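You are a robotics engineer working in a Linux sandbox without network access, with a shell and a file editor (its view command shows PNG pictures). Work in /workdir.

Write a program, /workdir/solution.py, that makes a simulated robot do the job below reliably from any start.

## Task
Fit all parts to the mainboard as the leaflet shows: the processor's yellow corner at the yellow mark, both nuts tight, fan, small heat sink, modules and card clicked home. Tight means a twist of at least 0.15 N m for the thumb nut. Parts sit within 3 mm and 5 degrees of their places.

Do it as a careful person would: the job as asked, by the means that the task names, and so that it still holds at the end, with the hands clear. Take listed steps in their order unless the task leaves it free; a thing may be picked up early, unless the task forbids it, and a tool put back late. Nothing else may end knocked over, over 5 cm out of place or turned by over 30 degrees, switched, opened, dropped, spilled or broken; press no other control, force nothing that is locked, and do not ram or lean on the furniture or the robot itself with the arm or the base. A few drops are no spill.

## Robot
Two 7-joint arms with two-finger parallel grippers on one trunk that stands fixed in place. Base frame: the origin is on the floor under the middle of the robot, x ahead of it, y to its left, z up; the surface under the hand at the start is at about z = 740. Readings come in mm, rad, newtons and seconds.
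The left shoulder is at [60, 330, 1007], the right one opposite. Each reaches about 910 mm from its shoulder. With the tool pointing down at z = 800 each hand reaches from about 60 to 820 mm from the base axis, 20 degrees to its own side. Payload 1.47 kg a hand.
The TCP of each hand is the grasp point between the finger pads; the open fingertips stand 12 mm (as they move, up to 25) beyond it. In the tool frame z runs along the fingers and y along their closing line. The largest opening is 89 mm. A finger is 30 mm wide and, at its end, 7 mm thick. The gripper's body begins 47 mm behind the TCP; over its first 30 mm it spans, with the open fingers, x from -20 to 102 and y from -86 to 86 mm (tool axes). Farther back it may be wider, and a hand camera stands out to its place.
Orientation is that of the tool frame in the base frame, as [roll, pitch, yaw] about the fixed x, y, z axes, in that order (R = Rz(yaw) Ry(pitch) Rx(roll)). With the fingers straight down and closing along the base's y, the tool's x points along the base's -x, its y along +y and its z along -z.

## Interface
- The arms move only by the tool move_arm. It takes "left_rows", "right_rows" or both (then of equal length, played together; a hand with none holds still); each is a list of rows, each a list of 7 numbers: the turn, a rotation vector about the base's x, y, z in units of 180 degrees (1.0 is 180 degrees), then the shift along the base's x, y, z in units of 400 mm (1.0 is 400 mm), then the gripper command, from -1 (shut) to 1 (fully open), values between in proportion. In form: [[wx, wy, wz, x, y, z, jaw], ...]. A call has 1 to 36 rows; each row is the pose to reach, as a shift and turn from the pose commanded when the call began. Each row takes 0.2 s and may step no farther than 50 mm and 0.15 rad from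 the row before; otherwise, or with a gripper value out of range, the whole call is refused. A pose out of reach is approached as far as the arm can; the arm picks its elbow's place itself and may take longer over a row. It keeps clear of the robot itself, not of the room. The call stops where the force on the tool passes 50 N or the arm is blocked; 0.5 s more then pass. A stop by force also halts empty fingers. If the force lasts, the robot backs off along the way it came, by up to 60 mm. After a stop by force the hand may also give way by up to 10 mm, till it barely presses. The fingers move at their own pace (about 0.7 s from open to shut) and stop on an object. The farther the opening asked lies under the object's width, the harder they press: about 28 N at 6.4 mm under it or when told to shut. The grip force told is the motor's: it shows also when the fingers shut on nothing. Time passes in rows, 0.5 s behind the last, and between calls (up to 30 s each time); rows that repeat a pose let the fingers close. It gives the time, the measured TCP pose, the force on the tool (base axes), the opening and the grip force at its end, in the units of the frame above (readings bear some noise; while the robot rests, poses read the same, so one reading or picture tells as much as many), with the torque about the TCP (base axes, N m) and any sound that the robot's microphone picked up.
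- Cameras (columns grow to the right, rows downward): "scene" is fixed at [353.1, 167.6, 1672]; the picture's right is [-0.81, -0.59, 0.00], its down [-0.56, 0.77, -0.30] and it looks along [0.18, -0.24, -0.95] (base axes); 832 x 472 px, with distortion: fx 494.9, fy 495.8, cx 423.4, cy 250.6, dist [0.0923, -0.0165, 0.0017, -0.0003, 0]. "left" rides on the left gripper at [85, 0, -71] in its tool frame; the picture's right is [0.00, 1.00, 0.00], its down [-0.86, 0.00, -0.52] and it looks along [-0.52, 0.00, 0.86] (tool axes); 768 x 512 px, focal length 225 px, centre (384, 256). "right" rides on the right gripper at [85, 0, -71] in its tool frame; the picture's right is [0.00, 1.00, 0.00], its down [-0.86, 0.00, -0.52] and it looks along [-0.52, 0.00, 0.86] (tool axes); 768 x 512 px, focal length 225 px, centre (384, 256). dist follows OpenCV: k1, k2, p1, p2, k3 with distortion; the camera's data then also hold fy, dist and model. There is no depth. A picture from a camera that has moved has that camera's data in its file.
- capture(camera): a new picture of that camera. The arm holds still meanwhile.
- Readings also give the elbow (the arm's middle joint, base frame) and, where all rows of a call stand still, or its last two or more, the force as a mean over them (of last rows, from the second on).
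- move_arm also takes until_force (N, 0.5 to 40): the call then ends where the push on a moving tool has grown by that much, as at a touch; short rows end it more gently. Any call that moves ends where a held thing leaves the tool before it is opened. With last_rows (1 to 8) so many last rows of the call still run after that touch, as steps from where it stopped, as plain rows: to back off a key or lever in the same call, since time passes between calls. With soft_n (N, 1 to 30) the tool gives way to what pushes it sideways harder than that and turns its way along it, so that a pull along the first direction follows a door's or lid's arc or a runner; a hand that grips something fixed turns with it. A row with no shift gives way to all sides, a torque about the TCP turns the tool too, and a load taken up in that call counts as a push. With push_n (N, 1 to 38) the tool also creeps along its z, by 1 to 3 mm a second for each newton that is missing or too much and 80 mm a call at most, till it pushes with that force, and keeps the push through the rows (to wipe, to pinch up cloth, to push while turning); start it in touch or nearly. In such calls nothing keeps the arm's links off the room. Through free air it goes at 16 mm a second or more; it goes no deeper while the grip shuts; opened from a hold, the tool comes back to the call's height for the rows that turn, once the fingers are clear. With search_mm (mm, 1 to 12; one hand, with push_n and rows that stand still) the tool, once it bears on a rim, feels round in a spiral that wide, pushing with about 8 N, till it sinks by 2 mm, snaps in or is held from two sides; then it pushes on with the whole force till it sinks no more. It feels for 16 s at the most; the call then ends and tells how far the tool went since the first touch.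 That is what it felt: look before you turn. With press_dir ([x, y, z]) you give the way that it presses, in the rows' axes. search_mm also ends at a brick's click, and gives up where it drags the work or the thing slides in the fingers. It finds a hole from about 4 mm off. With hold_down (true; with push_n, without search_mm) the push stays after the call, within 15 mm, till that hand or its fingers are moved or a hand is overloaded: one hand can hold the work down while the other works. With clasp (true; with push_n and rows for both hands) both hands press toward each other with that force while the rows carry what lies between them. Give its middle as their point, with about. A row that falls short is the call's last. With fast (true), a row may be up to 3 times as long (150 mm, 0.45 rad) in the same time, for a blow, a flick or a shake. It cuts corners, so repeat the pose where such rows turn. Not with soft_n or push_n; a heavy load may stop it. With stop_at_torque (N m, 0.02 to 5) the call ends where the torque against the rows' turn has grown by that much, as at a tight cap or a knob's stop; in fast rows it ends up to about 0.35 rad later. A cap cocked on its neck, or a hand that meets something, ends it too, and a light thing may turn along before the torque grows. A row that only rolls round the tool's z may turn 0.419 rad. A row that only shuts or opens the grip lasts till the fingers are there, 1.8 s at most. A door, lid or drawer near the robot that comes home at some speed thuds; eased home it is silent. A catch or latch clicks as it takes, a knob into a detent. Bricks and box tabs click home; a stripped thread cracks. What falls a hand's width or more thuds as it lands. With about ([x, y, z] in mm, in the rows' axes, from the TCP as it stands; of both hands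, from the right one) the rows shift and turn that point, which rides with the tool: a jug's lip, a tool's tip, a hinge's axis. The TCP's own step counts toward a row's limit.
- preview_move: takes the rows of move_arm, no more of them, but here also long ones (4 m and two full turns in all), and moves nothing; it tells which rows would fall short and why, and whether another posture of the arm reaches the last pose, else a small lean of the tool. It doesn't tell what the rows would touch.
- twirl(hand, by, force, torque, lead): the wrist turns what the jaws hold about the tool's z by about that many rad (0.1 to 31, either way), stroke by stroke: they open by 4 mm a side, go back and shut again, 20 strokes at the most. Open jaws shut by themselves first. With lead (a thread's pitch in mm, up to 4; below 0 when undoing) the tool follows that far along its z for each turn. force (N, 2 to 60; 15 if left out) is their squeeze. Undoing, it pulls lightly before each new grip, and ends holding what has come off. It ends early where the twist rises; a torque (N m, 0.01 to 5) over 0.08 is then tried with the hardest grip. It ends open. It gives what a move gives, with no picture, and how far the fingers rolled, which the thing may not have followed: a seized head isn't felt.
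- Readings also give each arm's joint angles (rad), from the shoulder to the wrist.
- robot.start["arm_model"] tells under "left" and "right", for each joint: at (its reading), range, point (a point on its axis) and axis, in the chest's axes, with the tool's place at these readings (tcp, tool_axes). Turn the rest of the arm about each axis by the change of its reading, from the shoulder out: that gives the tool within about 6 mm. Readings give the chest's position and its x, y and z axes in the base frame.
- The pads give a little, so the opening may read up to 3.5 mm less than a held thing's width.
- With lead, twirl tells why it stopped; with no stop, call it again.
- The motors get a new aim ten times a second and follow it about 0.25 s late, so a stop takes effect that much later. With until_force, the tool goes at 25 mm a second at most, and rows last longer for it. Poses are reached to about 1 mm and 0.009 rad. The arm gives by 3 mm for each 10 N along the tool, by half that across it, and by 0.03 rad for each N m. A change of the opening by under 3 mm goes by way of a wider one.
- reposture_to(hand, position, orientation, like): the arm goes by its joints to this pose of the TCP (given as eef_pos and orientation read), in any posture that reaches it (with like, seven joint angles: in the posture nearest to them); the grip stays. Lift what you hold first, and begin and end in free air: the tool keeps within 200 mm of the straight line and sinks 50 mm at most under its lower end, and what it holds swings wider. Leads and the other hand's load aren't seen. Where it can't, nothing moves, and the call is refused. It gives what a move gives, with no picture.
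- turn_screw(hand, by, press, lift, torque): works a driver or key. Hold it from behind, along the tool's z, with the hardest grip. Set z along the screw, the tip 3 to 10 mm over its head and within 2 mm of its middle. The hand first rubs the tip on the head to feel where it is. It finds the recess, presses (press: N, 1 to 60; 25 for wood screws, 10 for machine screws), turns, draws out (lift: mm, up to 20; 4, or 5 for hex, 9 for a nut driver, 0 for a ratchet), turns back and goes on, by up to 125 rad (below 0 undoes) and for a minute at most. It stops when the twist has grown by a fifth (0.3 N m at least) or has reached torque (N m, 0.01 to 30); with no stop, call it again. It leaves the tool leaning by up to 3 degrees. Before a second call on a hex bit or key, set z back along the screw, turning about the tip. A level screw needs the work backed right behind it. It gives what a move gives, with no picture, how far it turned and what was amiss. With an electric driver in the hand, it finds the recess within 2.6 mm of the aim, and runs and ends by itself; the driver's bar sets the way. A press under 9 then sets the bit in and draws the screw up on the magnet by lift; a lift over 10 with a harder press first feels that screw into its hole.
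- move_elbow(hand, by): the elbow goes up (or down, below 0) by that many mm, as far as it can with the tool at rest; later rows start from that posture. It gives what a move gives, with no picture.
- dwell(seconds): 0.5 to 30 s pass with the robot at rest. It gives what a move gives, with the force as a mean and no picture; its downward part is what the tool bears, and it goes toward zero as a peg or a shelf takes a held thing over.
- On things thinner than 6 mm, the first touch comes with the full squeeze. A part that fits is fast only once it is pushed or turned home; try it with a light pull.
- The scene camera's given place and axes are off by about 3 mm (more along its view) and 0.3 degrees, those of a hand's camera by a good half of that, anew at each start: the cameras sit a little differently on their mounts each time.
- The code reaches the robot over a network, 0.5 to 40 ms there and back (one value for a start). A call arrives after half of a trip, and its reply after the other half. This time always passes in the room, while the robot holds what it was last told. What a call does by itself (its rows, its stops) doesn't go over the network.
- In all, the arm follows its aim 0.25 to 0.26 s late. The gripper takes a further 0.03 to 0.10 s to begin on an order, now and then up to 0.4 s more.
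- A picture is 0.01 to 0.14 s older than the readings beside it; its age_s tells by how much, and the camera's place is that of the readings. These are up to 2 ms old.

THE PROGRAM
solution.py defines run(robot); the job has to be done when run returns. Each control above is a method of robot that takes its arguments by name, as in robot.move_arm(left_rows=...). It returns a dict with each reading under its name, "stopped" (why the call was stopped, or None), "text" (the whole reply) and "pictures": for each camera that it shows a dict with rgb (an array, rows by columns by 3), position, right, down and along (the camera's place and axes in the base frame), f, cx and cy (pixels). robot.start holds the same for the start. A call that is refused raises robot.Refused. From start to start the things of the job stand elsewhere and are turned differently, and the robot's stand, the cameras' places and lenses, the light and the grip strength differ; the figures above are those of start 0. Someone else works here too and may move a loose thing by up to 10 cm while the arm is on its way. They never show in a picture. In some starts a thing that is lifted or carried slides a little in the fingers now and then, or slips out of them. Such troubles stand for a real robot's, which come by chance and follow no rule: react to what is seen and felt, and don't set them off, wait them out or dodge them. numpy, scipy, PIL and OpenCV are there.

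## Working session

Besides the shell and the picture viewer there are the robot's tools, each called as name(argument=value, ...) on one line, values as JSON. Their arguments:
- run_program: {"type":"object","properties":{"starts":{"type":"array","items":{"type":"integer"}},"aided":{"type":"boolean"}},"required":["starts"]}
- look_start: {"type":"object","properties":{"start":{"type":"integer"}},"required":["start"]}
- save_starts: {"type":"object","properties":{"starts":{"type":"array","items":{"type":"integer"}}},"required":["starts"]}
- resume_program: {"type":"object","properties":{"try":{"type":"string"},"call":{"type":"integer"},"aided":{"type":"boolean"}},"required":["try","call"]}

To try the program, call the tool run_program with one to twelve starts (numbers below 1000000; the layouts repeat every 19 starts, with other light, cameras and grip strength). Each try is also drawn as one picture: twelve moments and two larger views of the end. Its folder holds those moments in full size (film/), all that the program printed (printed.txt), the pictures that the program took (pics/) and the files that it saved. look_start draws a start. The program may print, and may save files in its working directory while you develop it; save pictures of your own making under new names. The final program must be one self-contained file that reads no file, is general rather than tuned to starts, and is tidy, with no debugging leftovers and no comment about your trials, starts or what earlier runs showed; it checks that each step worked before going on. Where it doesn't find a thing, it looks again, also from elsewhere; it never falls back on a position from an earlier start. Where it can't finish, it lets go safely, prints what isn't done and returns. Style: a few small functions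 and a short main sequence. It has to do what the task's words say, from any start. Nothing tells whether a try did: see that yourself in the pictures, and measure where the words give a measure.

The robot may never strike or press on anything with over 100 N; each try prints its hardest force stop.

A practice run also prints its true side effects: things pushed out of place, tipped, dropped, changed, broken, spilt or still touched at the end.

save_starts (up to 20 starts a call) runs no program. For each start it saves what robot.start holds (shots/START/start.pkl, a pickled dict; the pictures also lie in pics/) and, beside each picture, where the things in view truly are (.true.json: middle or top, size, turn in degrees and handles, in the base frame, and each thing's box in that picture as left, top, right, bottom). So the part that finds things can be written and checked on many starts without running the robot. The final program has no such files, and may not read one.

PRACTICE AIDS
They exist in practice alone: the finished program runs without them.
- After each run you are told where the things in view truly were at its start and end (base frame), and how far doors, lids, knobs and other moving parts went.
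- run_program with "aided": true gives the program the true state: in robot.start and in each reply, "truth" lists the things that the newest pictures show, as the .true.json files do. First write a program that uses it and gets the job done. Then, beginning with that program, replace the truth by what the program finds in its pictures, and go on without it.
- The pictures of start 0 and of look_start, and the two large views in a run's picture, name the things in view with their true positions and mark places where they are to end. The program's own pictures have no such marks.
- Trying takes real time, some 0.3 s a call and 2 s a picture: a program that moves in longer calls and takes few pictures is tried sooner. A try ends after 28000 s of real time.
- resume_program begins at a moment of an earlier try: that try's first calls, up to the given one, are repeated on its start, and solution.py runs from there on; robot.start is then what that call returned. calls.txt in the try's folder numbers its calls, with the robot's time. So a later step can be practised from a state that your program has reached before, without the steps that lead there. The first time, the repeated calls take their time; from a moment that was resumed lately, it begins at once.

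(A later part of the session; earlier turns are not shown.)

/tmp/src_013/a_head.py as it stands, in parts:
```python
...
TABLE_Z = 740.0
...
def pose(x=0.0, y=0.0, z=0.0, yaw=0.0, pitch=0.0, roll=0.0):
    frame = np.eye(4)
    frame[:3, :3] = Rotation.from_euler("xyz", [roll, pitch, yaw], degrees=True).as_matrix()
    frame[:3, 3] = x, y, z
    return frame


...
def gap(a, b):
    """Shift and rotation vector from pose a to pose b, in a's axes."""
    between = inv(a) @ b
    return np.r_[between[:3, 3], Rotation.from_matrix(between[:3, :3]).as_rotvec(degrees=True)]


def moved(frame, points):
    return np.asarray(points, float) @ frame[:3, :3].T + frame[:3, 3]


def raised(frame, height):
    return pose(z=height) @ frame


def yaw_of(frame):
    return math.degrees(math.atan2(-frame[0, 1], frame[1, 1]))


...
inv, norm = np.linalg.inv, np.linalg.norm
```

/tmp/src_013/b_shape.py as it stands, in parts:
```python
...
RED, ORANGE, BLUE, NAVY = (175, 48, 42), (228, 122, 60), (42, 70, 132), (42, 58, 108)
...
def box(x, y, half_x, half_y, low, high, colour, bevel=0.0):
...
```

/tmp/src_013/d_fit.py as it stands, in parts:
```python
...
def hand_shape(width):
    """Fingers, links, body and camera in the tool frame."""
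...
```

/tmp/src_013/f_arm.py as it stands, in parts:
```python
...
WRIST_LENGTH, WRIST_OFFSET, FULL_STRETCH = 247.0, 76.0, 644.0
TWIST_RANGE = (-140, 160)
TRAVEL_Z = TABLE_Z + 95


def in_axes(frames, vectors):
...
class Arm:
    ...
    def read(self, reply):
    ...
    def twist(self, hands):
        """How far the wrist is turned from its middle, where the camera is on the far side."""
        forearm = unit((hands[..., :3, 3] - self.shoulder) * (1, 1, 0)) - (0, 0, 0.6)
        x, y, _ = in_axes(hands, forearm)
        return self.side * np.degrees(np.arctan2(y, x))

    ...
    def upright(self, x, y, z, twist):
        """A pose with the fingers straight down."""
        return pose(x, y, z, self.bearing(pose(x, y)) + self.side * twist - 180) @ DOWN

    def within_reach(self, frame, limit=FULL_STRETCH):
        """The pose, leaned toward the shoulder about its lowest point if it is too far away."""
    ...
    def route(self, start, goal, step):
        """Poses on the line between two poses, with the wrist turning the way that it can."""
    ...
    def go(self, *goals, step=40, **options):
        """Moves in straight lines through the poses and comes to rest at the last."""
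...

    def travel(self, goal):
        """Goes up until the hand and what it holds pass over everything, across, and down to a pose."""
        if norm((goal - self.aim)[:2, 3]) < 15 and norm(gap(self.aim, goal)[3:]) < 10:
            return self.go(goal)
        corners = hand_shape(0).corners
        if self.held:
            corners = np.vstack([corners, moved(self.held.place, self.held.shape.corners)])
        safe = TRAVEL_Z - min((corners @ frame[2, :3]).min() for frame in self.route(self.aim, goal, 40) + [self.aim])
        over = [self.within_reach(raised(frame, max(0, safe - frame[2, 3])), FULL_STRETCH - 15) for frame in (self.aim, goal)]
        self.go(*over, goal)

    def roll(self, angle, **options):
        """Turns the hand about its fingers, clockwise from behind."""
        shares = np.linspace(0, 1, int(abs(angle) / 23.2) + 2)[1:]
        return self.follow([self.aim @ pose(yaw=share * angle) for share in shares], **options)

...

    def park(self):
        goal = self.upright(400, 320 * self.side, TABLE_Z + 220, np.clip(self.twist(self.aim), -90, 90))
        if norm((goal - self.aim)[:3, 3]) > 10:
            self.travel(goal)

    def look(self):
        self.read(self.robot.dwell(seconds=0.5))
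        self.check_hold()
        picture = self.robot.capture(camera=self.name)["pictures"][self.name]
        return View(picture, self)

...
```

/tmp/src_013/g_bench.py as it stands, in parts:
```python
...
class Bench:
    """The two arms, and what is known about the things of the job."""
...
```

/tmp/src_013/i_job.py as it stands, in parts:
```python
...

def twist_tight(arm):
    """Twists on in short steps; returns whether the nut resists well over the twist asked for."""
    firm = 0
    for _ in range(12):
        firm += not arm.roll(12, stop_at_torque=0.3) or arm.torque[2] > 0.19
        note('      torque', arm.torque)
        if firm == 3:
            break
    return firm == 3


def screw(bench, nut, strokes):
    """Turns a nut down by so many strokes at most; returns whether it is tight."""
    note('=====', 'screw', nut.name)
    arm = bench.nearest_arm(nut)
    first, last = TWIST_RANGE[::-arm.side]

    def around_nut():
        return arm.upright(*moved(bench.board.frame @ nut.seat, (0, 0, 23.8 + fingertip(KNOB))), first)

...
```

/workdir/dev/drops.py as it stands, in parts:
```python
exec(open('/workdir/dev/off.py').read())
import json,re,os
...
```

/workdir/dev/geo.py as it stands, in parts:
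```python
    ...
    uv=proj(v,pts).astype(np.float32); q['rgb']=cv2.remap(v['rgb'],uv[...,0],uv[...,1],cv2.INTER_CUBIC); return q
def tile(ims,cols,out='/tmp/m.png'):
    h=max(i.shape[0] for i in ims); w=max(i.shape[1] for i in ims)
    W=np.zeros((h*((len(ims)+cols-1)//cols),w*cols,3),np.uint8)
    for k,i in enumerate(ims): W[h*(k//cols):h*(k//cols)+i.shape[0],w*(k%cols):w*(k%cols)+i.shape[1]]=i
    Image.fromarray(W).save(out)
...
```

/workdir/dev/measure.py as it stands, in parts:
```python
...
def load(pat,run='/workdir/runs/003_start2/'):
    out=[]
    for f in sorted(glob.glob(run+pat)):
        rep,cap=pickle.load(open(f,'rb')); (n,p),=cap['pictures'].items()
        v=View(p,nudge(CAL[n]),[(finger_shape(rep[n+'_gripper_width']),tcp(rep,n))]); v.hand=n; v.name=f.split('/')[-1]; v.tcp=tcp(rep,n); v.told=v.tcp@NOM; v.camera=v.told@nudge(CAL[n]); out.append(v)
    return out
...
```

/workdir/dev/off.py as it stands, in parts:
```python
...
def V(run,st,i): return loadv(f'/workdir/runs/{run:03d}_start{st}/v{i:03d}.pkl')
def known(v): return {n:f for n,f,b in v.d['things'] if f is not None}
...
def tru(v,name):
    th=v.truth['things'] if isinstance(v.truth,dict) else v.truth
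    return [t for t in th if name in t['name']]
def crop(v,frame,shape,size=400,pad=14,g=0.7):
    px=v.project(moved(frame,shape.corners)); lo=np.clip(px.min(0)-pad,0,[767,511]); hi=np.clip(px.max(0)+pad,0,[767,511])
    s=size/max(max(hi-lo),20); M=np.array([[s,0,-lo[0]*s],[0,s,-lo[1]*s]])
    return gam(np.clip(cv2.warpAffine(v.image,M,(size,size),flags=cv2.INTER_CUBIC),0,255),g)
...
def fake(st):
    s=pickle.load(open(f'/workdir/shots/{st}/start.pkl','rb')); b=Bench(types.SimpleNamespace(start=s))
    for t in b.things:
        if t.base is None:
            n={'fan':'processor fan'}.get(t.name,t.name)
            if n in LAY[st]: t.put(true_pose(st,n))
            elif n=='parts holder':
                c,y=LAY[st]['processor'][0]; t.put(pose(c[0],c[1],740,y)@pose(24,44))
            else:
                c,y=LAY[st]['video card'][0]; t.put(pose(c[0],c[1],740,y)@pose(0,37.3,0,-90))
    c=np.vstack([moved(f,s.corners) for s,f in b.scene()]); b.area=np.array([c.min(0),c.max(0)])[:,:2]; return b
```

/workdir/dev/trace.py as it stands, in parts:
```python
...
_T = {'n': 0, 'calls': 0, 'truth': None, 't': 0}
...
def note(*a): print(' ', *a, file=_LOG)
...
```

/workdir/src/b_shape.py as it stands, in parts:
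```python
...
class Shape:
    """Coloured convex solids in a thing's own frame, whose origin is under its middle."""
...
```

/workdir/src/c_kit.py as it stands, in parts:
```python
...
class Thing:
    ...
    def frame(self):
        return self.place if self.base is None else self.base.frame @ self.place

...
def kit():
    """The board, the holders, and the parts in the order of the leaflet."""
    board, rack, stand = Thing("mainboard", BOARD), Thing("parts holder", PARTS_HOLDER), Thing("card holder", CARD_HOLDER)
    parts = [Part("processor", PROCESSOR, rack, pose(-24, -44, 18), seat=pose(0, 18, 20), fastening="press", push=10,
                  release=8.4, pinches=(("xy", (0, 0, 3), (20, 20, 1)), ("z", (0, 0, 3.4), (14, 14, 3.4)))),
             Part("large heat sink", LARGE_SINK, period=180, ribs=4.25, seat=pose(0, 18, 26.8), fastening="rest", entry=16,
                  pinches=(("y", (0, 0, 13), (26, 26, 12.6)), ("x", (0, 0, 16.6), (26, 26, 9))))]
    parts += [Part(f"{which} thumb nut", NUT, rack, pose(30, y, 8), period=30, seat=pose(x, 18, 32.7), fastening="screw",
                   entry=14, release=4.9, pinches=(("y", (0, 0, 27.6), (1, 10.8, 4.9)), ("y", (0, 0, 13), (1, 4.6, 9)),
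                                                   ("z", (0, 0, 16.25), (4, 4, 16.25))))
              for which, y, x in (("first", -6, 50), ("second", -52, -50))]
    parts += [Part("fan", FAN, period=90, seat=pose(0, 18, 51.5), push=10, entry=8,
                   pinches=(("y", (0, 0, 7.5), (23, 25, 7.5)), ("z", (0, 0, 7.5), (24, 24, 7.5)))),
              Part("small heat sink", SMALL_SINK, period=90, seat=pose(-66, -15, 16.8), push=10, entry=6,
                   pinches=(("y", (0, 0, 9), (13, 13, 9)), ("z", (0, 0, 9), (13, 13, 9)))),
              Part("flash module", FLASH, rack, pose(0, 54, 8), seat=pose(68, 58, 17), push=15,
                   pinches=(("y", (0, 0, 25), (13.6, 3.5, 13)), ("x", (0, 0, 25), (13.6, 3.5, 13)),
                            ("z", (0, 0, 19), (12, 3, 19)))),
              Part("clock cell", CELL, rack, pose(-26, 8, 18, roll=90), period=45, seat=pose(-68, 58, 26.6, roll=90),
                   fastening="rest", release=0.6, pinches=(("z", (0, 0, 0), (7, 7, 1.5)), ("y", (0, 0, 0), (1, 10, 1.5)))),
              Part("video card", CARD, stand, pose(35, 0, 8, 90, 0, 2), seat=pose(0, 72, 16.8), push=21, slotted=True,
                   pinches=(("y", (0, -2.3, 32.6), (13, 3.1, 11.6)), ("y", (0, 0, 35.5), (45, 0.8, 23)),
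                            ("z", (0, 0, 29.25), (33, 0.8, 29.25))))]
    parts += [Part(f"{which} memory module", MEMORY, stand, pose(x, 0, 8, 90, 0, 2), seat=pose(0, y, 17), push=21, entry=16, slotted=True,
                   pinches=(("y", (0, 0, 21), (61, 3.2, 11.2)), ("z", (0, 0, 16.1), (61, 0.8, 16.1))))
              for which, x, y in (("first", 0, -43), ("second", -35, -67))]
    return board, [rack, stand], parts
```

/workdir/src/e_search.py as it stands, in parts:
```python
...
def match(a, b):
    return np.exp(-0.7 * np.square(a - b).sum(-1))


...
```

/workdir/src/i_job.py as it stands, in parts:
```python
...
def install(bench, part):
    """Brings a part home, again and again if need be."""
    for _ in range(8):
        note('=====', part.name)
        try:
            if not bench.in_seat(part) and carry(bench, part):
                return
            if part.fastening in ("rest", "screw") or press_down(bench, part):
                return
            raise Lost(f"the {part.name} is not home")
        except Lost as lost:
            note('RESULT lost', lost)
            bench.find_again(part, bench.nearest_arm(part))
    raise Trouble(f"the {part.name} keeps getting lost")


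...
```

View /tmp/m_cell.png

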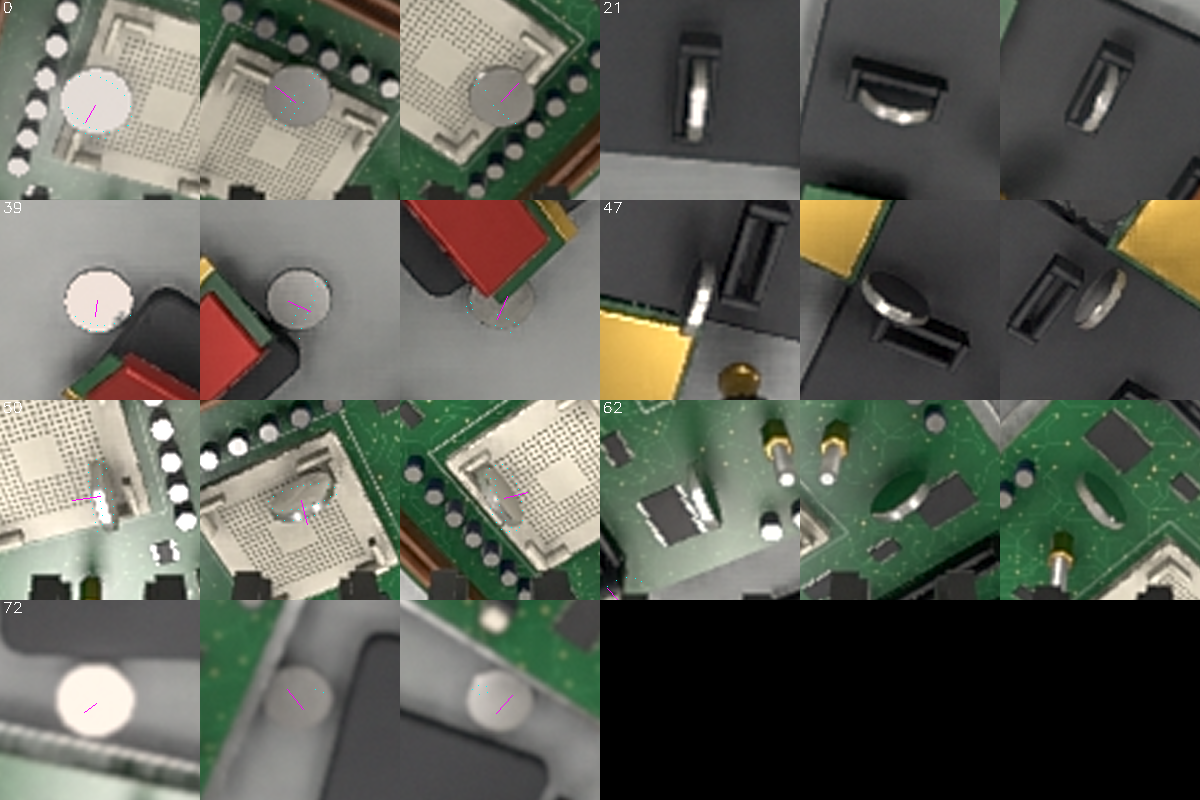

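View /tmp/m_sink.png

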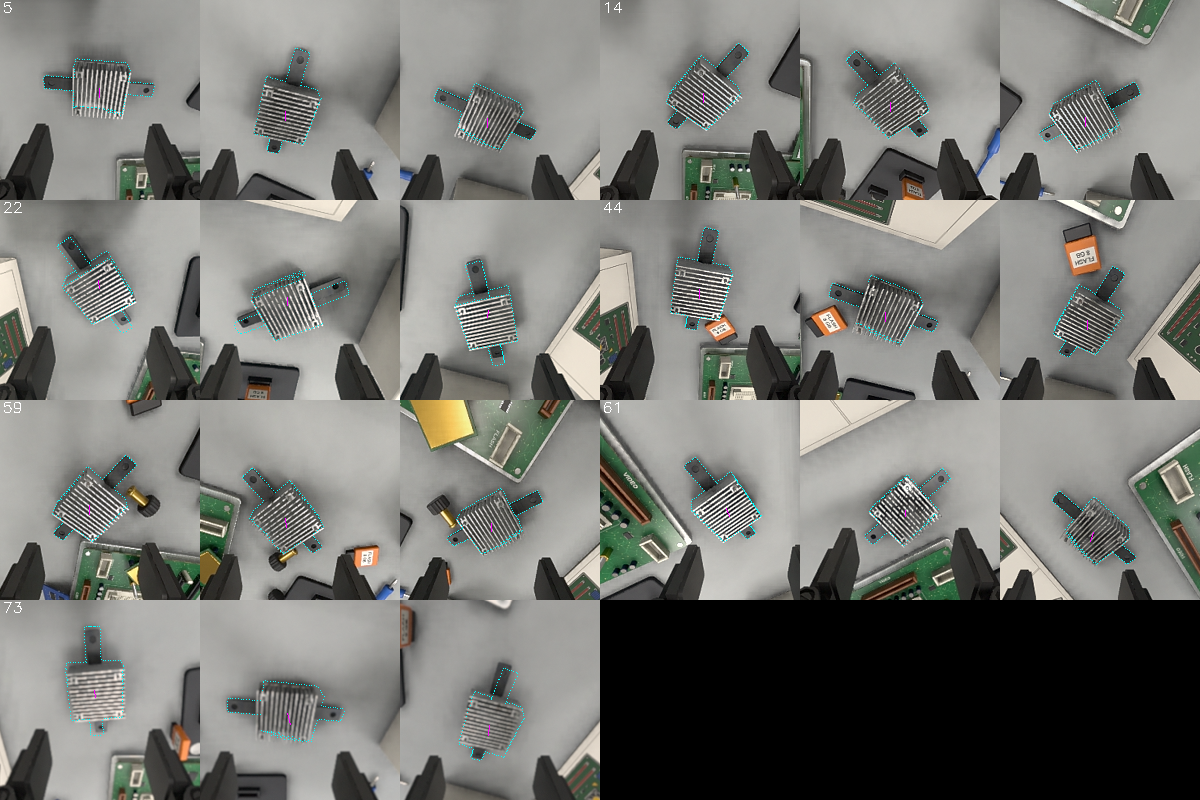

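```bash
cd /workdir; export OMP_NUM_THREADS=1; for s in 100 103 110; do echo == $s; grep -n -A14 -m1 'RESULT lost' runs/013_start$s/log.txt | grep -E 'look|judge|truth' | cut -c1-170; done; cat > /tmp/q2.py <<'E'
exec(open('/workdir/dev/off.py').read())
import re
ims=[]
for st,name in ((100,'processor'),(103,'processor'),(110,'large heat sink')):
    L=open(f'/workdir/runs/013_start{st}/log.txt').read(); L=L[L.index('RESULT lost'):]
    ids=[int(x) for x in re.findall(r'look v(\d+)',L)][:2]
    for i in ids:
        v=V(13,st,i); t=[t for t in tru(v,name) if t['name']==name][0]; print(st,i,t['centre'],t['yaw'],t['tilt'], known(v)['mainboard'][:3,3], yaw_of(known(v)['mainboard']))
        ims.append(crop(v,pose(*t['centre']),Shape([box(0,0,45,45,-1,1,RED)]),400,2,0.8))
Image.fromarray(np.vstack([np.hstack(ims[0::2]),np.hstack(ims[1::2])])).save('/tmp/m.png')
E
python3 /tmp/q2.py
```

```text
== 100
64-  #52 137s r look_at n20  at [558.3 -60.6 930.6] e [-0.6  0.   0.6] [-0.2  0.1  0.2] f [ 0.2  0.  -0.2] w 49.5 q7 -0.94 tw -80 st 518  
65-  #54 look v012
66-  #55 144s r look_at n26  at [558.1 -60.9 930.9] e [-0.8 -0.3  0.9] [-0.  -0.1  0. ] f [ 0.1 -0.1  0. ] w 49.5 q7 1.61 tw 80 st 519  
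67-  #57 look v013
68-  judge parts holder [ 528.3 -207.   740. ] yaw -88.3 tilt [0. 0.] moved [-0.1 -0.2 -0.   0.   0.   0. ] edges 0.99 like 0.84
69-      truth-est [ 0.7 -0.   2. ] yaw -88.0 tilt 0
70-  judge processor [ 483.6 -184.3  758. ] yaw -88.3 tilt [-0.  0.] moved [-0.  0. -0. -0.  0.  0.] edges 0.00 like 0.13
71-  judge mainboard [559.1 -33.1 740. ] yaw -98.8 tilt [-0.  0.] moved [-0.2 -0.2  0.  -0.  -0.   0. ] edges 0.83 like 0.72
72-      truth-est [-0.1  0.1 -0.5] yaw -99.0 tilt 0
73-  judge processor [577.  -35.7 760. ] yaw -98.8 tilt [-0. -0.] moved [-0.1  0.   0.  -0.  -0.   0. ] edges 0.04 like 0.48
74-  judge processor [680.9 -46.6 740. ] yaw -100.0 tilt [0. 0.] moved [-0. -0. -0.  0.  0. -0.] edges 0.00 like 0.48
75-  judge processor [680.9 -46.6 740. ] yaw -10.0 tilt [-0. -0.] moved [-0. -0. -0. -0. -0.  0.] edges 0.00 like 0.48
76-  judge processor [686.9 -10.6 740. ] yaw -10.0 tilt [-0. -0.] moved [-0.  0. -0. -0. -0.  0.] edges 0.00 like 0.47
77-  #58 154s r look_at n24  at [600.3 -85.2 969. ] e [ 0.3 -0.2 -1. ] [0.3 0.1 0.1] f [ 0.   0.3 -0.1] w 49.5 q7 -0.83 tw -70 st 559  
== 103
70-  #54 143s l look_at n19  at [679.8  80.8 930.7] e [0.6 0.9 0.7] [ 0.1 -0.3  0. ] f [-0.1 -0.   0.1] w 50.1 q7 -1.67 tw -80 st 616  
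71-  #56 look v013
72-  #57 150s l look_at n26  at [679.   79.4 929.6] e [-0.2 -0.5 -0.4] [0.1 0.1 0.1] f [-0.   0.  -0.3] w 50.1 q7 1.03 tw 80 st 616  
73-  #59 look v014
74-  judge parts holder [ 588.4 -105.7  740. ] yaw -71.4 tilt [0. 0.] moved [ 0.6 -0.3 -0.   0.   0.  -0. ] edges 0.98 like 0.85
75-      truth-est [0.6 0.7 2. ] yaw -71.0 tilt 0
76-  judge processor [539.1 -97.  758. ] yaw -71.4 tilt [0. 0.] moved [ 0.  0. -0. -0. -0. -0.] edges 0.00 like 0.13
77-  judge mainboard [661.8  79.5 740. ] yaw -92.2 tilt [-0. -0.] moved [ 0.3 -0.1 -0.  -0.  -0.  -0. ] edges 0.88 like 0.66
78-      truth-est [ 0.2  0.5 -0.5] yaw -92.0 tilt 0
79-  judge processor [678.3  79.3 760. ] yaw -92.3 tilt [ 0.1 -0. ] moved [-0.4 -1.5  0.   0.1 -0.  -0. ] edges 0.50 like 0.63
== 110
119-  #93 214s r look_at n6  at [571.6 -37.6 930.2] e [ 0.2 -0.4  0.2] [-0.2  0.1  0.2] f [0.  0.2 0.4] w 62.3 q7 -1.38 tw -80 st 540  
120-  #95 look v019
121-  #96 221s r look_at n26  at [571.4 -37.5 930. ] e [-0.  -0.3  0. ] [ 0.1 -0.  -0. ] f [-0.2  0.2 -0.1] w 62.3 q7 1.30 tw 80 st 540  
122-  #98 look v020
123-  judge mainboard [552.8 -37.6 740. ] yaw -86.3 tilt [-0.  0.] moved [-0.1  0.3  0.   0.  -0.  -0. ] edges 0.83 like 0.68
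124-      truth-est [ 0.2 -0.4 -0.5] yaw -86.0 tilt 0
125-  judge large heat sink [570.3 -36.5 766.8] yaw -85.9 tilt [0.1 0. ] moved [ 0.  -0.4  0.   0.1  0.   0.4] edges 0.06 like 0.34
126-  judge large heat sink [ 623.8 -129.7  740. ] yaw 4.7 tilt [-0. -0.] moved [-3.9 -0.6 -0.  -0.  -0.  -9.3] edges 0.25 like 0.54
127-  judge large heat sink [562.8  82.1 740. ] yaw -7.5 tilt [0. 0.] moved [ 1.3 -8.7  0.   0.   0.  -7.5] edges 0.07 like 0.52
128-  judge large heat sink [ 625.5 -162.7  740. ] yaw 4.2 tilt [-0.  0.] moved [-2.   1.5 -0.  -0.   0.   4.2] edges 0.20 like 0.55
129-  #99 234s r look_at n24  at [600.3 -85.1 970.1] e [ 0.3 -0.1  0.1] [ 0.  -0.1 -0.1] f [-0.2  0.  -0.2] w 62.3 q7 -1.20 tw -70 st 558  
130-  #101 look v021
131-  #102 241s r look_at n29  at [ 600.1 -145.6  970.2] e [ 0.1 -0.6  0.2] [ 0.1 -0.  -0.1] f [-0.3  0.   0. ] w 62.3 q7 1.73 tw 105 st 537  
132-  #104 look v022
100 12 [469.0, -129.0, 746.0] 79.0 172 [559.33 -33.32 740.  ] -98.84128669154383
100 13 [469.0, -129.0, 746.0] 79.0 172 [559.33 -33.32 740.  ] -98.84128669154383
103 13 [677.0, 79.0, 767.0] -84.0 4 [661.98  79.84 740.  ] -92.19260069413288
103 14 [677.0, 79.0, 767.0] -84.0 4 [661.98  79.84 740.  ] -92.19260069413288
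110 19 [616.0, -154.0, 763.0] -63.0 12 [552.52 -37.72 740.  ] -86.30131225837741
110 20 [616.0, -154.0, 763.0] -63.0 12 [552.52 -37.72 740.  ] -86.30131225837741
```

View /tmp/m.png

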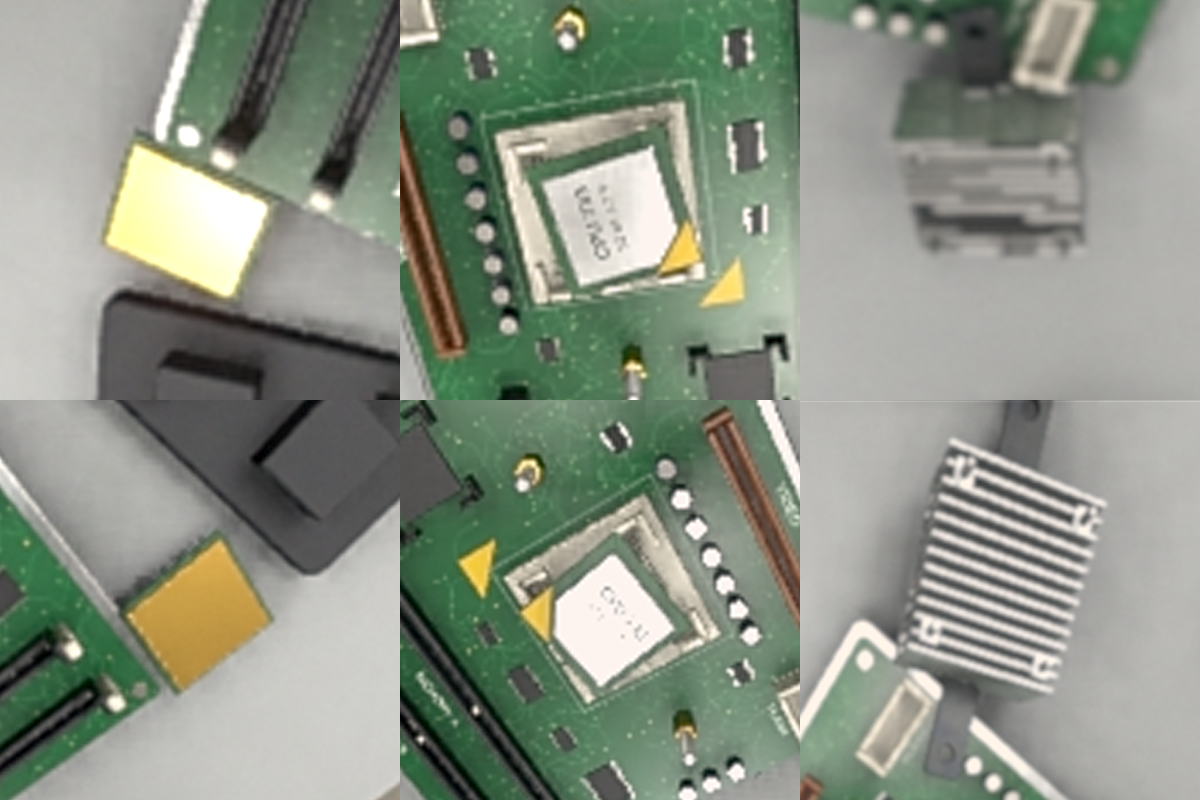

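```bash
cd /workdir; cp -r src /tmp/src_pre15; grep -h -A0 'torque' runs/013_start101/log.txt | head -40 | awk '{printf "%s ", $NF}'; echo; grep -h 'torque \[' runs/013_start102/log.txt | awk '{printf "%s ", $NF}'; echo; for s in 104 105 106 107 108 109 112; do grep -h 'torque \[' runs/013_start$s/log.txt | awk '{printf "%s ", $NF}'; echo; done; grep -E 'look_at|DROP' runs/012_start1/log.txt | sed -n 11,18p | cut -c1-150; cat /tmp/x14.py
```

```text
545 -- 543 -- 542 -- 542 -- 543 -- 543 -- 560 -- 561 -- 560 -- 560 -- 561 -- 559 -- 561 -- amount -- 559 0.14] 561 0.03] 561 0.17] 560 0.07] 560 0.14] 560 0.06] 
0.11] 0.18] 0.17] 0.04] 0.02] 0.14] 0.09] 0.02] 0.18] 0.07] 0.11] 0.11] 0.09] ] 0.05] 0.16] 0.11] 0.02] 0.25] 0.07] 0.14] 0.18] 0.03] 0.19] 0.03] 0.18] 0.11] 0.03] 0.16] 0.09] 0.19] 0.01] 0.06] 0.18] 0.07] 0.16] 0.09] 0.14] 0.02] 0.16] 0.05] 0.02] 0.17] 0.06] 0.18] 0.13] 0.01] 0.18] 0.08] 0.18] 0.13] ] 0.18] 0.02] 0.13] ] 0.03] 0.17] 0.05] 0.15] 0.14] 0.19] 0.06] 0.19] 0.13] 0.05] 0.17] 0.09] 0.15] 0.11] 0.05] 0.24] 
0.19] 0.07] 0.19] 0.23] 0.28] 0.15] 0.13] 0.23] 0.12] 0.14] 0.23] 0.16] 0.17] 0.17] 0.16] 0.23] 0.09] 0.18] ] 0.23] 0.08] ] 0.14] 0.06] 0.23] 
0.16] 0.19] 0.13] 0.25] 0.16] 0.15] 0.17] 0.13] 0.19] 0.12] 0.21] 0.22] 0.11] 0.08] 0.15] 0.18] 0.17] 0.19] 0.14] 0.23] ] 0.18] 0.22] 0.15] 0.19] ] 0.22] 0.16] 0.07] 0.23] -0.05] 0.26] 
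0.23] 0.22] ] 0.13] 0.12] 0.13] 0.17] 0.16] 0.21] 0.19] 0.22] 0.18] 0.15] ] -0.08] -0.05] 0.18] 0.13] 0.18] 0.21] ] 0.09] -0.04] 0.01] 0.12] 0.27] 0.26] 0.17] 0.16] 0.04] 0.27] 
0.13] 0.13] 0.21] 0.24] ] 0.14] 0.13] 0.14] 0.13] 0.09] 0.13] ] ] ] 0.05] 0.18] 0.07] 0.13] 0.16] 0.06] 0.17] 0.12] 0.14] 0.18] 0.09] 0.29] ] 0.15] 0.15] 0.08] ] 0.13] 0.09] 0.15] 0.01] 0.22] ] 0.17] 0.08] 0.18] 0.12] 0.02] 0.22] 0.11] 0.22] 0.23] 
0.09] ] 0.19] 0.24] 0.33] 0.17] 0.15] 0.13] 0.12] ] 0.22] 0.05] 0.16] 0.22] -0.08] 0.05] 0.23] ] 
0.16] 0.21] 0.24] 0.17] ] 0.14] 0.19] 0.15] 0.15] 0.13] 0.23] 0.16] 0.12] ] 0.17] 0.22] ] 0.16] 0.27] 0.18] 0.05] 0.28] 0.16] 0.16] 0.22] 
] 0.11] ] 0.19] 0.23] 0.17] 0.03] 0.23] 0.04] 0.11] 0.13] 0.18] 0.18] 0.14] 0.21] 0.27] 0.18] 0.21] 0.16] 0.08] 0.18] ] 0.15] 0.21] 0.01] 0.22] 0.14] ] 
  #50 129s r look_at n7  at [596.3  45.5 930. ] e [-0.8 -1.   0. ] [ 0.1 -0.1 -0.1] f [-0.4 -0.4  0.2] w 12.9 q7 -1.36 tw -80 st 604  
  #53 134s r look_at n16  at [543.1 -72.6 931.2] e [-1.4  0.3  1.2] [-0.   0.1  0.1] f [-0.2 -0.3  0.2] w 12.9 q7 -0.02 tw 0 st 501  
  #56 139s r look_at n16  at [ 491.5 -192.8  929.5] e [-0.5 -0.5 -0.5] [ 0.3 -0.1  0.1] f [-0.2 -0.2 -0.2] w 12.9 q7 1.40 tw 80 st 412  
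  #59 142s r look_at n9  at [579.3 -20.1 850.3] e [0.3 0.9 0.3] [-0.   0.1 -0.1] f [ 0.8 -0.4  0. ] w 12.9 q7 1.66 tw 100 st 537  
  #62 148s r look_at n18  at [579.3 -20.8 849.6] e [ 0.3  0.2 -0.4] [-0.1  0.1  0. ] f [ 0.6  0.  -0.1] w 12.9 q7 0.04 tw 0 st 535  
  #65 153s r look_at n18  at [578.5 -21.2 850.3] e [-0.5 -0.2  0.3] [ 0.1 -0.2 -0.1] f [ 1.4 -0.3 -0.5] w 12.9 q7 -1.58 tw -100 st 535  
  DROP {"name": "clock cell", "a": [491.99900383948665, -192.26708652253032], "b": [597.0666518677874, 46.459559140842046], "first": 12, "last": 17, "
  #81 182s l look_at n14  at [496.8  76.2 929.4] e [ 0.5 -0.6 -0.6] [-0.   0.2 -0.4] f [ 0.2  0.1 -0. ] w 15.8 q7 -1.29 tw -80 st 461  

def run(robot):
    print(list(robot.start.keys()))
    rep = robot.dwell(seconds=0.5)
    def show(tag, rep): print(tag, rep['time'], rep['right_eef_pos'], rep['right_orientation'], rep['right_joint angles'], rep['right_elbow'], rep['right_gripper_width'], rep['stopped'], [l for l in rep['text'].split('\n') if not re.match(r'(left|right|chest)[_ ]|time', l)])
    show('start', rep)
    jaw = -1
    rep = robot.move_arm(right_rows=[[0,0,0,-0.03*k,-0.03*k,0.07*k,jaw] for k in (1,2,3,3)]); show('up', rep)
    r = robot.preview_move(right_rows=[[0,0,0,0.2,0.2,0,jaw],[0,0,0,0.2,0.2,-0.3,jaw]]); print({k:v for k,v in r.items() if k!='pictures'})
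    rep = robot.reposture_to(hand='right', position=rep['right_eef_pos'], orientation=rep['right_orientation'], like=[0.4,0.5,0,1.7,0,1.0,rep['right_joint angles'][6]]); show('rep', rep)
    rep = robot.move_arm(right_rows=[[0,0,0,0.03*k,0.04*k,-0.07*k,jaw] for k in (1,2,3,3)]); show('down', rep)
```

```bash
cd /workdir; ls runs/013_start102 | grep -v '^v[0-9]' ; grep -n 'torque \[' -B1 runs/013_start102/log.txt | sed -n 1,30p | cut -c1-210; tail -5 runs/013_start102/calls.txt | cut -c1-200
```

```text
calls.txt
film
film.png
log.txt
pics
printed.txt
solution.py
304-  #233 422s l roll n1 {'stop_at_torque': 0.3} at [605.2  13.7 821. ] e [-0.2  1.1 -0.4] [ 0.1  0.2 -0.3] f [ 0.9  1.8 -0.4] w 20.8 q7 2.65 tw 148 st 558  
305:        torque [0.04 0.03 0.11]
306-  #234 423s l roll n1 {'stop_at_torque': 0.3} at [605.4  13.4 821. ] e [ 0.1  0.3 -0.2] [-0.   0.3 -0.1] f [0.  2.2 0.7] w 21.2 q7 2.46 tw 136 st 559  
307:        torque [ 0.06 -0.05  0.18]
308-  #235 424s l roll n1 {'stop_at_torque': 0.3} at [605.7  13.2 821.2] e [0.3 0.  0.1] [ 0.  -0.1 -0.1] f [-0.9  2.4  0.7] w 21.2 q7 2.26 tw 124 st 558  
309:        torque [ 0.09 -0.02  0.17]
310-  #236 425s l roll n1 {'stop_at_torque': 0.3} at [605.1  11.2 821.3] e [-0.4 -2.   0.1] [-0.1  0.   0.4] f [ 2.4 -3.6  0. ] w 21.7 q7 2.06 tw 112 st 559  
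311:        torque [-0.04 -0.05  0.04]
312-  #237 426s l roll n1 {'stop_at_torque': 0.3} at [605.6  13.7 821.3] e [0.3 1.3 0.1] [-0.1 -0.1 -0.2] f [-2.5 -0.5  1.2] w 20.9 q7 1.89 tw 100 st 558  
313:        torque [ 0.02 -0.03  0.02]
314-  #238 427s l roll n1 {'stop_at_torque': 0.3} at [606.2  14.3 821.5] e [0.8 1.4 0.3] [-0.1 -0.1 -0.4] f [-0.3  0.7  0. ] w 21.4 q7 1.70 tw 88 st 558  
315:        torque [-0.02 -0.05  0.14]
316-  #239 428s l roll n1 {'stop_at_torque': 0.3} at [605.4  12.9 821.3] e [-0.3 -0.6 -0. ] [-0.   0.1  0.2] f [ 0.  -1.2 -0.4] w 21.6 q7 1.50 tw 76 st 558  
317:        torque [0.   0.01 0.09]
318-  #240 429s l roll n1 {'stop_at_torque': 0.3} at [606.   13.4 821.2] e [ 0.4  0.2 -0.1] [-0.2  0.1  0. ] f [-0.2  2.5  0.5] w 20.8 q7 1.31 tw 64 st 557  
319:        torque [-0.07 -0.03  0.02]
320-  #241 430s l roll n1 {'stop_at_torque': 0.3} at [605.2  12.9 821.4] e [-0.6 -0.4  0.1] [ 0.2 -0.  -0.3] f [-2.8  2.1  0.6] w 21.3 q7 1.12 tw 53 st 558  
321:        torque [0.   0.08 0.18]
322-  #242 430s l roll n1 {'stop_at_torque': 0.3} at [606.5  13.  821.1] e [ 1.  -0.1 -0.2] [ 0.3 -0.1  0. ] f [-0.3  1.6  0.8] w 21.2 q7 0.92 tw 40 st 560  
323:        torque [0.01 0.03 0.07]
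324-  #243 431s l roll n1 {'stop_at_torque': 0.3} at [606.2  12.8 821.2] e [ 0.3 -0.3 -0. ] [0.2 0.1 0.4] f [-0.2  0.7 -0.4] w 20.7 q7 0.72 tw 28 st 559  
325:        torque [ 0.01 -0.02  0.11]
326-  #244 432s l roll n1 {'stop_at_torque': 0.3} at [606.1  12.7 821.2] e [ 0.1 -0.3 -0. ] [ 0.2  0.1 -0.2] f [-1.1  3.   1.6] w 21.7 q7 0.55 tw 17 st 559  
327:        torque [ 0.13 -0.01  0.11]
--
337-  #254 442s l roll n1 {'stop_at_torque': 0.3} at [605.4  12.8 821.9] e [ 0.  -0.   0.2] [-0.1 -0.  -0. ] f [ 0.7  0.2 -0.3] w 21.0 q7 2.63 tw 148 st 558  
338:        torque [-0.02  0.03  0.09]
339-  #255 442s l roll n1 {'stop_at_torque': 0.3} at [605.5  12.7 821.9] e [ 0.1 -0.1  0.1] [-0.1 -0.  -0.2] f [ 0.3 -0.6 -0.1] w 21.4 q7 2.44 tw 136 st 558  
340:        torque [0.   0.06 0.2 ]
341-  #256 443s l roll n1 {'stop_at_torque': 0.3} at [605.5  12.6 821.8] e [ 0.1 -0.2 -0. ] [-0.  -0.1  0.2] f [ 0.8 -0.2  0. ] w 21.9 q7 2.24 tw 124 st 558  
363 540.8 s move_arm
364 542.1 s move_arm
365 543.1 s move_arm
366 546.2 s move_arm
367 547.2 s dwell
```

```bash
cd /workdir; grep -l twirl runs/*/solution.py; grep -h -i 'twirl' runs/00[4-8]*/printed.txt | head -10 | cut -c1-400; grep -n 'twirl' runs/00*/calls.txt | head
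```

```text
runs/004_start2/solution.py
170.7 r twirl at [577.9 -77.  823.5] err [-0.27 -0.56  1.58] [  1.22  -0.22 147.67] f [ 0.8 -0.1  0. ] tq [0.02, 0.0, -0.01] w 32.4 g 0.0 q7 2.875 ['fingers rolled: 12.008', 'strokes: 5']
216.2 r twirl at [577.2 -77.8 820.8] err [-0.97 -1.36 -1.12] [  1.33   0.58 115.93] f [-0.4  0.  -0.1] tq [-0.02, 0.01, 0.01] w 32.4 g 0.1 q7 2.41 ['fingers rolled: 12.008', 'strokes: 5']
261.4 r twirl at [577.7 -77.6 819.6] err [-0.47 -1.16 -2.32] [ 1.02  0.99 83.38] f [ 0.4 -0.2  0.3] tq [0.0, 0.0, 0.02] w 32.4 g 0.1 q7 1.915 ['fingers rolled: 12.008', 'strokes: 5']
runs/004_start2/calls.txt:120:120 170.7 s twirl
runs/004_start2/calls.txt:121:121 216.2 s twirl
runs/004_start2/calls.txt:122:122 261.4 s twirl
```

```bash
cd /workdir; grep -n -E '^  #2(2[5-9]|3[0-2]) ' runs/013_start102/log.txt | cut -c1-200; cat > solution.py <<'E'
import re
def run(robot):
    def show(tag, rep): print(tag, rep['time'], rep['left_eef_pos'], rep['left_joint angles'][6], rep['left_gripper_width'], rep['left_finger_force'], rep['left_torque'], rep['stopped'], [l for l in rep['text'].split('\n') if not re.match(r'(left|right|chest)[_ ]|time', l)])
    show('start', robot.start)
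    for tq in (0.2, 0.2, 0.3):
        show('twirl', robot.twirl(hand='left', by=1.5, force=60, torque=tq))
    show('twirl', robot.twirl(hand='left', by=1.5, force=30, torque=0.25, lead=0.8))
E
```

```text
296:  #225 411s l roll n13  at [605.8  12.4 821.3] e [ 0.1 -0.6 -0. ] [-0.1 -0.1 -0.3] f [-0.4  1.3  1.1] w 32.8 q7 2.85 tw 160 st 558  
297:  #226 412s l screw n2 {'until_force': 6} at [605.8  12.5 821.2] e [ 0.1 -0.3 -0.3] [-0.1 -0.1 -0.1] f [ 0.  -0.3  0.1] w 32.8 q7 2.85 tw 160 st 558  
298:  #227 413s l screw n1  at [605.9  12.6 821.3] e [ 0.2 -0.1 -0.1] [-0.1 -0.1 -0. ] f [-0.1  0.3 -0.2] w 20.8 q7 2.85 tw 160 st 558  
299:  #228 416s l roll n13 {'stop_at_torque': 0.15} at [605.8  13.2 821.1] e [ 0.   0.6 -0.2] [  0.1  -0.1 -52.9] f [-0.6  0.6  0.1] w 20.8 q7 -1.12 tw -87 st 558  stopped in row 12 (left hand): the t
300:  #229 417s l screw n1  at [605.8  13.1 821.2] e [ 0.  -0.1  0.1] [-0.  0.  0.] f [ 0.2  0.3 -0.2] w 32.9 q7 -1.12 tw -87 st 558  
301:  #230 420s l roll n11  at [606.3  13.8 821.4] e [0.5 0.6 0.3] [ 0.2 -0.  -0.7] f [-0.7  0.  -0.7] w 32.9 q7 2.85 tw 161 st 558  
302:  #231 421s l screw n2 {'until_force': 6} at [604.7  12.1 821.3] e [-1.  -0.7 -0.2] [-0.1 -0.2  0.1] f [0.7 0.5 0.1] w 32.9 q7 2.84 tw 160 st 557  
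303:  #232 422s l screw n1  at [605.7  12.8 821.3] e [ 0.4  0.3 -0.1] [-0.2 -0.1 -0. ] f [1.4 0.7 0.1] w 21.0 q7 2.84 tw 160 st 558  
```

resume_program(try="013_start102", call=232)

```text
start 102: the program ran to its end; ended at 453 s after 4 calls; force stops 0; side effects: none; picture: runs/015_start102/film.png
truly, at the start (base frame, mm): mainboard middle [588.0, -36.0, 762.0], turned -91.0 degrees; processor middle [446.0, -191.0, 761.0], turned -98.0 degrees; large heat sink middle [680.0, -213.0, 755.0], turned 79.0 degrees; clock cell middle [497.0, -196.0, 758.0], turned -98.0 degrees; thumb nut middle [430.0, -243.0, 764.0], turned -98.0 degrees; thumb nut middle [476.0, -250.0, 764.0], turned -98.0 degrees; processor fan middle [699.0, 161.0, 747.0], turned -7.0 degrees; small heat sink middle [657.0, 86.0, 749.0], turned -74.0 degrees; flash module middle [539.0, -228.0, 767.0], turned -98.0 degrees; video card middle [528.0, 103.0, 777.0], turned -9.0 degrees; memory module middle [539.0, 175.0, 764.0], turned -9.0 degrees; memory module middle [534.0, 140.0, 764.0], turned -9.0 degrees; card holder middle [534.0, 141.0, 749.0], turned -99.0 degrees; parts holder middle [486.0, -221.0, 751.0], turned -98.0 degrees; blue lead middle [468.0, -373.0, 742.0]; blue plug middle [591.0, -334.0, 746.0], turned -90.0 degrees
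truly, at the end (base frame, mm): mainboard middle [587.0, -37.0, 762.0], turned -90.0 degrees; processor middle [605.0, -37.0, 763.0], turned -90.0 degrees; large heat sink middle [605.0, -36.0, 783.0], turned 90.0 degrees; clock cell middle [497.0, -196.0, 758.0], turned -98.0 degrees; thumb nut middle [605.0, 13.0, 788.0], turned 21.0 degrees; thumb nut middle [605.0, -87.0, 794.0], turned -151.0 degrees; processor fan middle [699.0, 161.0, 747.0], turned -7.0 degrees; small heat sink middle [657.0, 86.0, 749.0], turned -74.0 degrees; flash module middle [539.0, -228.0, 767.0], turned -98.0 degrees; video card middle [528.0, 103.0, 777.0], turned -9.0 degrees; memory module middle [539.0, 175.0, 764.0], turned -9.0 degrees; memory module middle [534.0, 140.0, 764.0], turned -9.0 degrees; card holder middle [534.0, 141.0, 749.0], turned -99.0 degrees; blue lead middle [468.0, -373.0, 742.0]; leaflet middle [857.0, -48.0, 873.0], turned -95.0 degrees; parts holder middle [485.0, -221.0, 751.0], turned -98.0 degrees
start 420.3 [605.2, 12.1, 821.4] 1.99 21.4 22.0 [-0.01, 0.03, 0.01] None []
twirl 426.8 [604.5, 13.3, 822.7] 0.543 32.1 0.1 [0.01, -0.01, -0.02] None ['fingers rolled: 1.501', 'strokes: 2']
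twirl 433.6 [605.3, 13.8, 822.1] -0.885 32.1 0.1 [0.02, -0.03, 0.0] None ['fingers rolled: 1.501', 'strokes: 2']
twirl 440.4 [606.1, 12.9, 822.3] -2.309 32.1 0.1 [-0.01, 0.02, 0.03] None ['fingers rolled: 1.501', 'strokes: 2']
twirl 452.9 [606.1, 12.5, 822.2] -2.744 32.1 0.0 [0.02, -0.02, 0.0] None ['fingers rolled: 1.501', 'strokes: 2']
```

```bash
cd /workdir; grep -h -B1 'joints' runs/013_start107/log.txt | head -24 | cut -c1-230; grep -c joints runs/013_start*/log.txt; cat runs/014_start107/printed.txt | cut -c1-330; python3 - <<'E'
import pickle
s=pickle.load(open('/workdir/shots/0/start.pkl','rb')); print(s['arm_model']['right']['range'])
E
```

```text
  #23 72s l look_at n16  at [568.2 -13.1 866.2] e [ 1.   3.1 -3.8] [ 0.1 -0.2 -0.1] f [0.  0.2 0.1] w 89.0 q7 0.04 tw -0 st 549  
        joints [ 0.5   0.58  0.12  1.53 -0.08  1.03  0.04] text 
--
  #30 88s l park n13  at [400.9 316.  960.2] e [ 0.9 -4.   0.2] [ 0.2 -0.1  0. ] f [-0.  -0.2  0.2] w 89.0 q7 -1.62 tw -89 st 331  
        joints [-0.12 -0.44  0.15  2.48  0.07  1.09 -1.62] text 
--
  #88 185s r line_up n10  at [582.5 -16.5 867.8] e [-1.3 -0.3 -4.3] [0.4 0.  0.1] f [ 0.1  0.1 -1.3] w 52.0 q7 -1.27 tw -59 st 546  
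        joints [ 1.    0.65 -0.61  1.53  0.41  1.09 -1.27] text 
--
  #275 487s r park n12  at [ 404.4 -319.   960.3] e [4.4 1.  0.3] [-0.  -0.1  0.1] f [ 0.2 -0.2 -0. ] w 32.9 q7 -0.11 tw -32 st 335  
        joints [ 1.01 -0.65 -0.84  2.44 -0.5   1.22 -0.11] text 
--
  #364 587s l unload n1  at [582.  -15.1 816.6] e [-0.1  0.5 -5. ] [ 0.1  0.1 -0.1] f [-0.4  2.3 -0.5] w 50.3 q7 -0.52 tw -56 st 552  
        joints [-0.1   0.98  1.01  1.46 -0.87  1.18 -0.52] text 
--
  #461 740s r line_up n11  at [612.2  29.2 870.8] e [ -9.5 -25.3   1.7] [-0.3 -0.  -1.1] f [ 0.  -0.2 -0.4] w 3.2 q7 -0.54 tw -59 st 592  
        joints [ 3.06 -1.24 -1.73  1.17 -1.21  1.55 -0.54] text 
--
  #465 744s r line_up n5  at [612.3  31.3 872.1] e [ -9.1 -23.2  56. ] [-0.3 -0.  -1. ] f [-0.2 -0.1  0.3] w 3.2 q7 -0.51 tw -58 st 593  
        joints [ 3.06 -1.36 -1.55  1.15 -1.39  1.67 -0.51] text 
--
  #473 753s r place n6  at [614.8  31.4 870.4] e [  0.3  -1.  -14.7] [-0.  0. -0.] f [-0.1  0.4  0.1] w 3.2 q7 -0.50 tw -58 st 594  
        joints [ 3.06 -1.36 -1.55  1.15 -1.39  1.66 -0.5 ] text 
  #475 755s r line_up n5  at [614.8  31.5 871.4] e [ -6.6 -22.7  55.3] [-0.3  0.5 -0. ] f [-0.  -0.1  0. ] w 3.2 q7 -0.50 tw -58 st 594  
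runs/013_start100/log.txt:3
runs/013_start101/log.txt:1
runs/013_start102/log.txt:0
runs/013_start103/log.txt:0
runs/013_start104/log.txt:4
runs/013_start105/log.txt:5
runs/013_start106/log.txt:10
runs/013_start107/log.txt:18
runs/013_start108/log.txt:2
runs/013_start109/log.txt:14
runs/013_start110/log.txt:0
runs/013_start112/log.txt:6
['stopped', 'text', 'time', 'left_eef_pos', 'left_orientation', 'left_ft_force', 'left_mean force', 'left_torque', 'left_gripper_width', 'left_finger_force', 'left_joint angles', 'left_elbow', 'right_eef_pos', 'right_orientation', 'right_ft_force', 'right_mean force', 'right_torque', 'right_gripper_width', 'right_finger_force', 
start 736.0 [621.6, 52.5, 883.6] [3.138, 0.007, -2.732] [0.998, 0.972, -0.787, 1.031, 0.646, 1.351, 3.058] [233.0, -130.3, 1140.4] 0.0 None ['stops so far: 1, the hardest at 61 N']
up 737.3 [583.1, 17.3, 967.5] [3.138, 0.003, -2.732] [1.133, 0.721, -0.874, 1.248, 0.543, 1.401, 3.035] [191.2, -149.9, 1205.9] 0.0 None ['stops so far: 1, the hardest at 61 N']
{'stopped': None, 'text': 'right hand would fall short: row 1, 2 (row 1: joint 7 at its end (1 is at the shoulder); short by 57.0 mm and 0.0 rad; no clear posture reaches the last pose from here; it does with the tool turned by [0.489, -0.192, 0.0] rad about the base axes)', 'right hand would fall short': 'row 1, 2 (row 1: joint
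rep 738.2 [583.0, 17.5, 967.8] [3.138, 0.003, -2.732] [1.112, 0.705, -0.831, 1.248, 0.511, 1.395, 3.051] [191.5, -151.8, 1210.1] 0.0 None ['stops so far: 1, the hardest at 61 N']
down 739.3 [613.7, 55.2, 897.5] [3.14, 0.002, -2.732] [1.026, 0.956, -0.822, 1.035, 0.658, 1.384, 3.061] [226.8, -128.8, 1146.8] 0.0 None ['stops so far: 1, the hardest at 61 N']
[[-3.05433, 3.05433], [-2.02458, 2.05949], [-3.05433, 3.05433], [-0.05236, 3.15905], [-3.05433, 3.05433], [-1.65806, 3.10669], [-3.05433, 3.05433]]
```

```bash
cd /workdir; python3 - <<'E'
import re
p='src/f_arm.py'; s=open(p).read()
old=s[s.index('    def travel(self, goal):'):s.index('    def roll(self')]
new='''    def cross(self, goal):
        """Goes up until the hand and what it holds pass over everything, across, and down to a pose."""
        corners = hand_shape(0).corners
        if self.held:
            corners = np.vstack([corners, moved(self.held.place, self.held.shape.corners)])
        safe = TRAVEL_Z - min((corners @ frame[2, :3]).min() for frame in self.route(self.aim, goal, 40) + [self.aim])
        over = [self.within_reach(raised(frame, max(0, safe - frame[2, 3])), FULL_STRETCH - 15) for frame in (self.aim, goal)]
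        self.go(*over, goal)

    def travel(self, goal):
        """Goes to a pose, keeping the elbow on top so that the shoulder stays clear of its stops."""
        if norm((goal - self.aim)[:2, 3]) < 15 and norm(gap(self.aim, goal)[3:]) < 10:
            return self.go(goal)
        if abs(self.joints[2]) > 0.6:
            self.read(self.robot.move_elbow(hand=self.name, by=150))
            note('elbow', np.array(self.joints), _T['t'], gap(self.aim, self.frame))
        self.cross(goal)
        if abs(self.joints[0]) > 2.6:
            note('RESULT untangle', np.array(self.joints))
            self.cross(self.resting())
            self.read(self.robot.reposture_to(hand=self.name, position=self.aim[:3, 3].tolist(), like=RESTING_JOINTS,
                                              orientation=Rotation.from_matrix(self.aim[:3, :3]).as_euler("xyz").tolist()))
            self.cross(goal)

'''
s=s.replace(old,new)
old=s[s.index('    def park(self):'):s.index('    def look(self')]
new='''    def resting(self):
        return self.upright(400, 320 * self.side, TABLE_Z + 220, 0)

    def park(self):
        if norm((self.resting() - self.aim)[:3, 3]) > 10:
            self.travel(self.resting())

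'''
s=s.replace(old,new)
s=s.replace("TRAVEL_Z = TABLE_Z + 95\n","TRAVEL_Z = TABLE_Z + 95\nRESTING_JOINTS = [0, -0.45, 0, 2.45, 0, 1.1, 0]\n")
open(p,'w').write(s)
p='src/i_job.py'; s=open(p).read()
old=s[s.index('def twist_tight'):s.index('def screw(')]
new='''def twist_tight(arm):
    """Twists on in short steps; returns whether the nut resists with more than the twist asked for."""
    twists = [0, 0]
    for _ in range(16):
        twists = sorted(twists + [arm.torque[2] if arm.roll(9, stop_at_torque=0.3) else 0.3])
        if twists[-3] > 0.19:
            break
    note('      torques', np.array(twists[2:]))
    return twists[-2] > 0.16


'''
s=s.replace(old,new); open(p,'w').write(s)
E
cat > /tmp/x16.py <<'E'

def run(robot):
    bench = Bench(robot); _T['bench'] = bench
    for arm in bench.arms: arm.roll(arm.side * math.degrees(arm.joints[6]))
    a = bench.arms[0]; bench.arms[1].park()
    def show(tag): print(tag, round(_T['t'],1), np.array(a.joints), a.frame[:3,3].round(0), f'tw {a.twist(a.frame):.0f}')
    show('start')
    for k in range(3):
        for x,y,z,tw in ((600,-85,970,-70),(450,-230,880,100),(640,60,880,-60),(420,-260,880,-120),(620,40,880,120)):
            a.travel(a.upright(x,y,z,tw)); show('go')
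        a.park(); show('park')
    r = robot.reposture_to(hand='right', position=a.aim[:3,3].tolist(), orientation=Rotation.from_matrix(a.aim[:3,:3]).as_euler('xyz').tolist(), like=[2.4,0.5,-2.3,2.45,0,1.1,0]); a.read(r); show('wrong')
    a.travel(a.upright(620,40,880,0)); show('go')
    a.cross(a.upright(420,-260,880,0)); show('go')
    a.travel(a.upright(620,40,880,0)); show('go')
E
dev/build.sh /tmp/x16.py
```

```text
1438 solution.py
```

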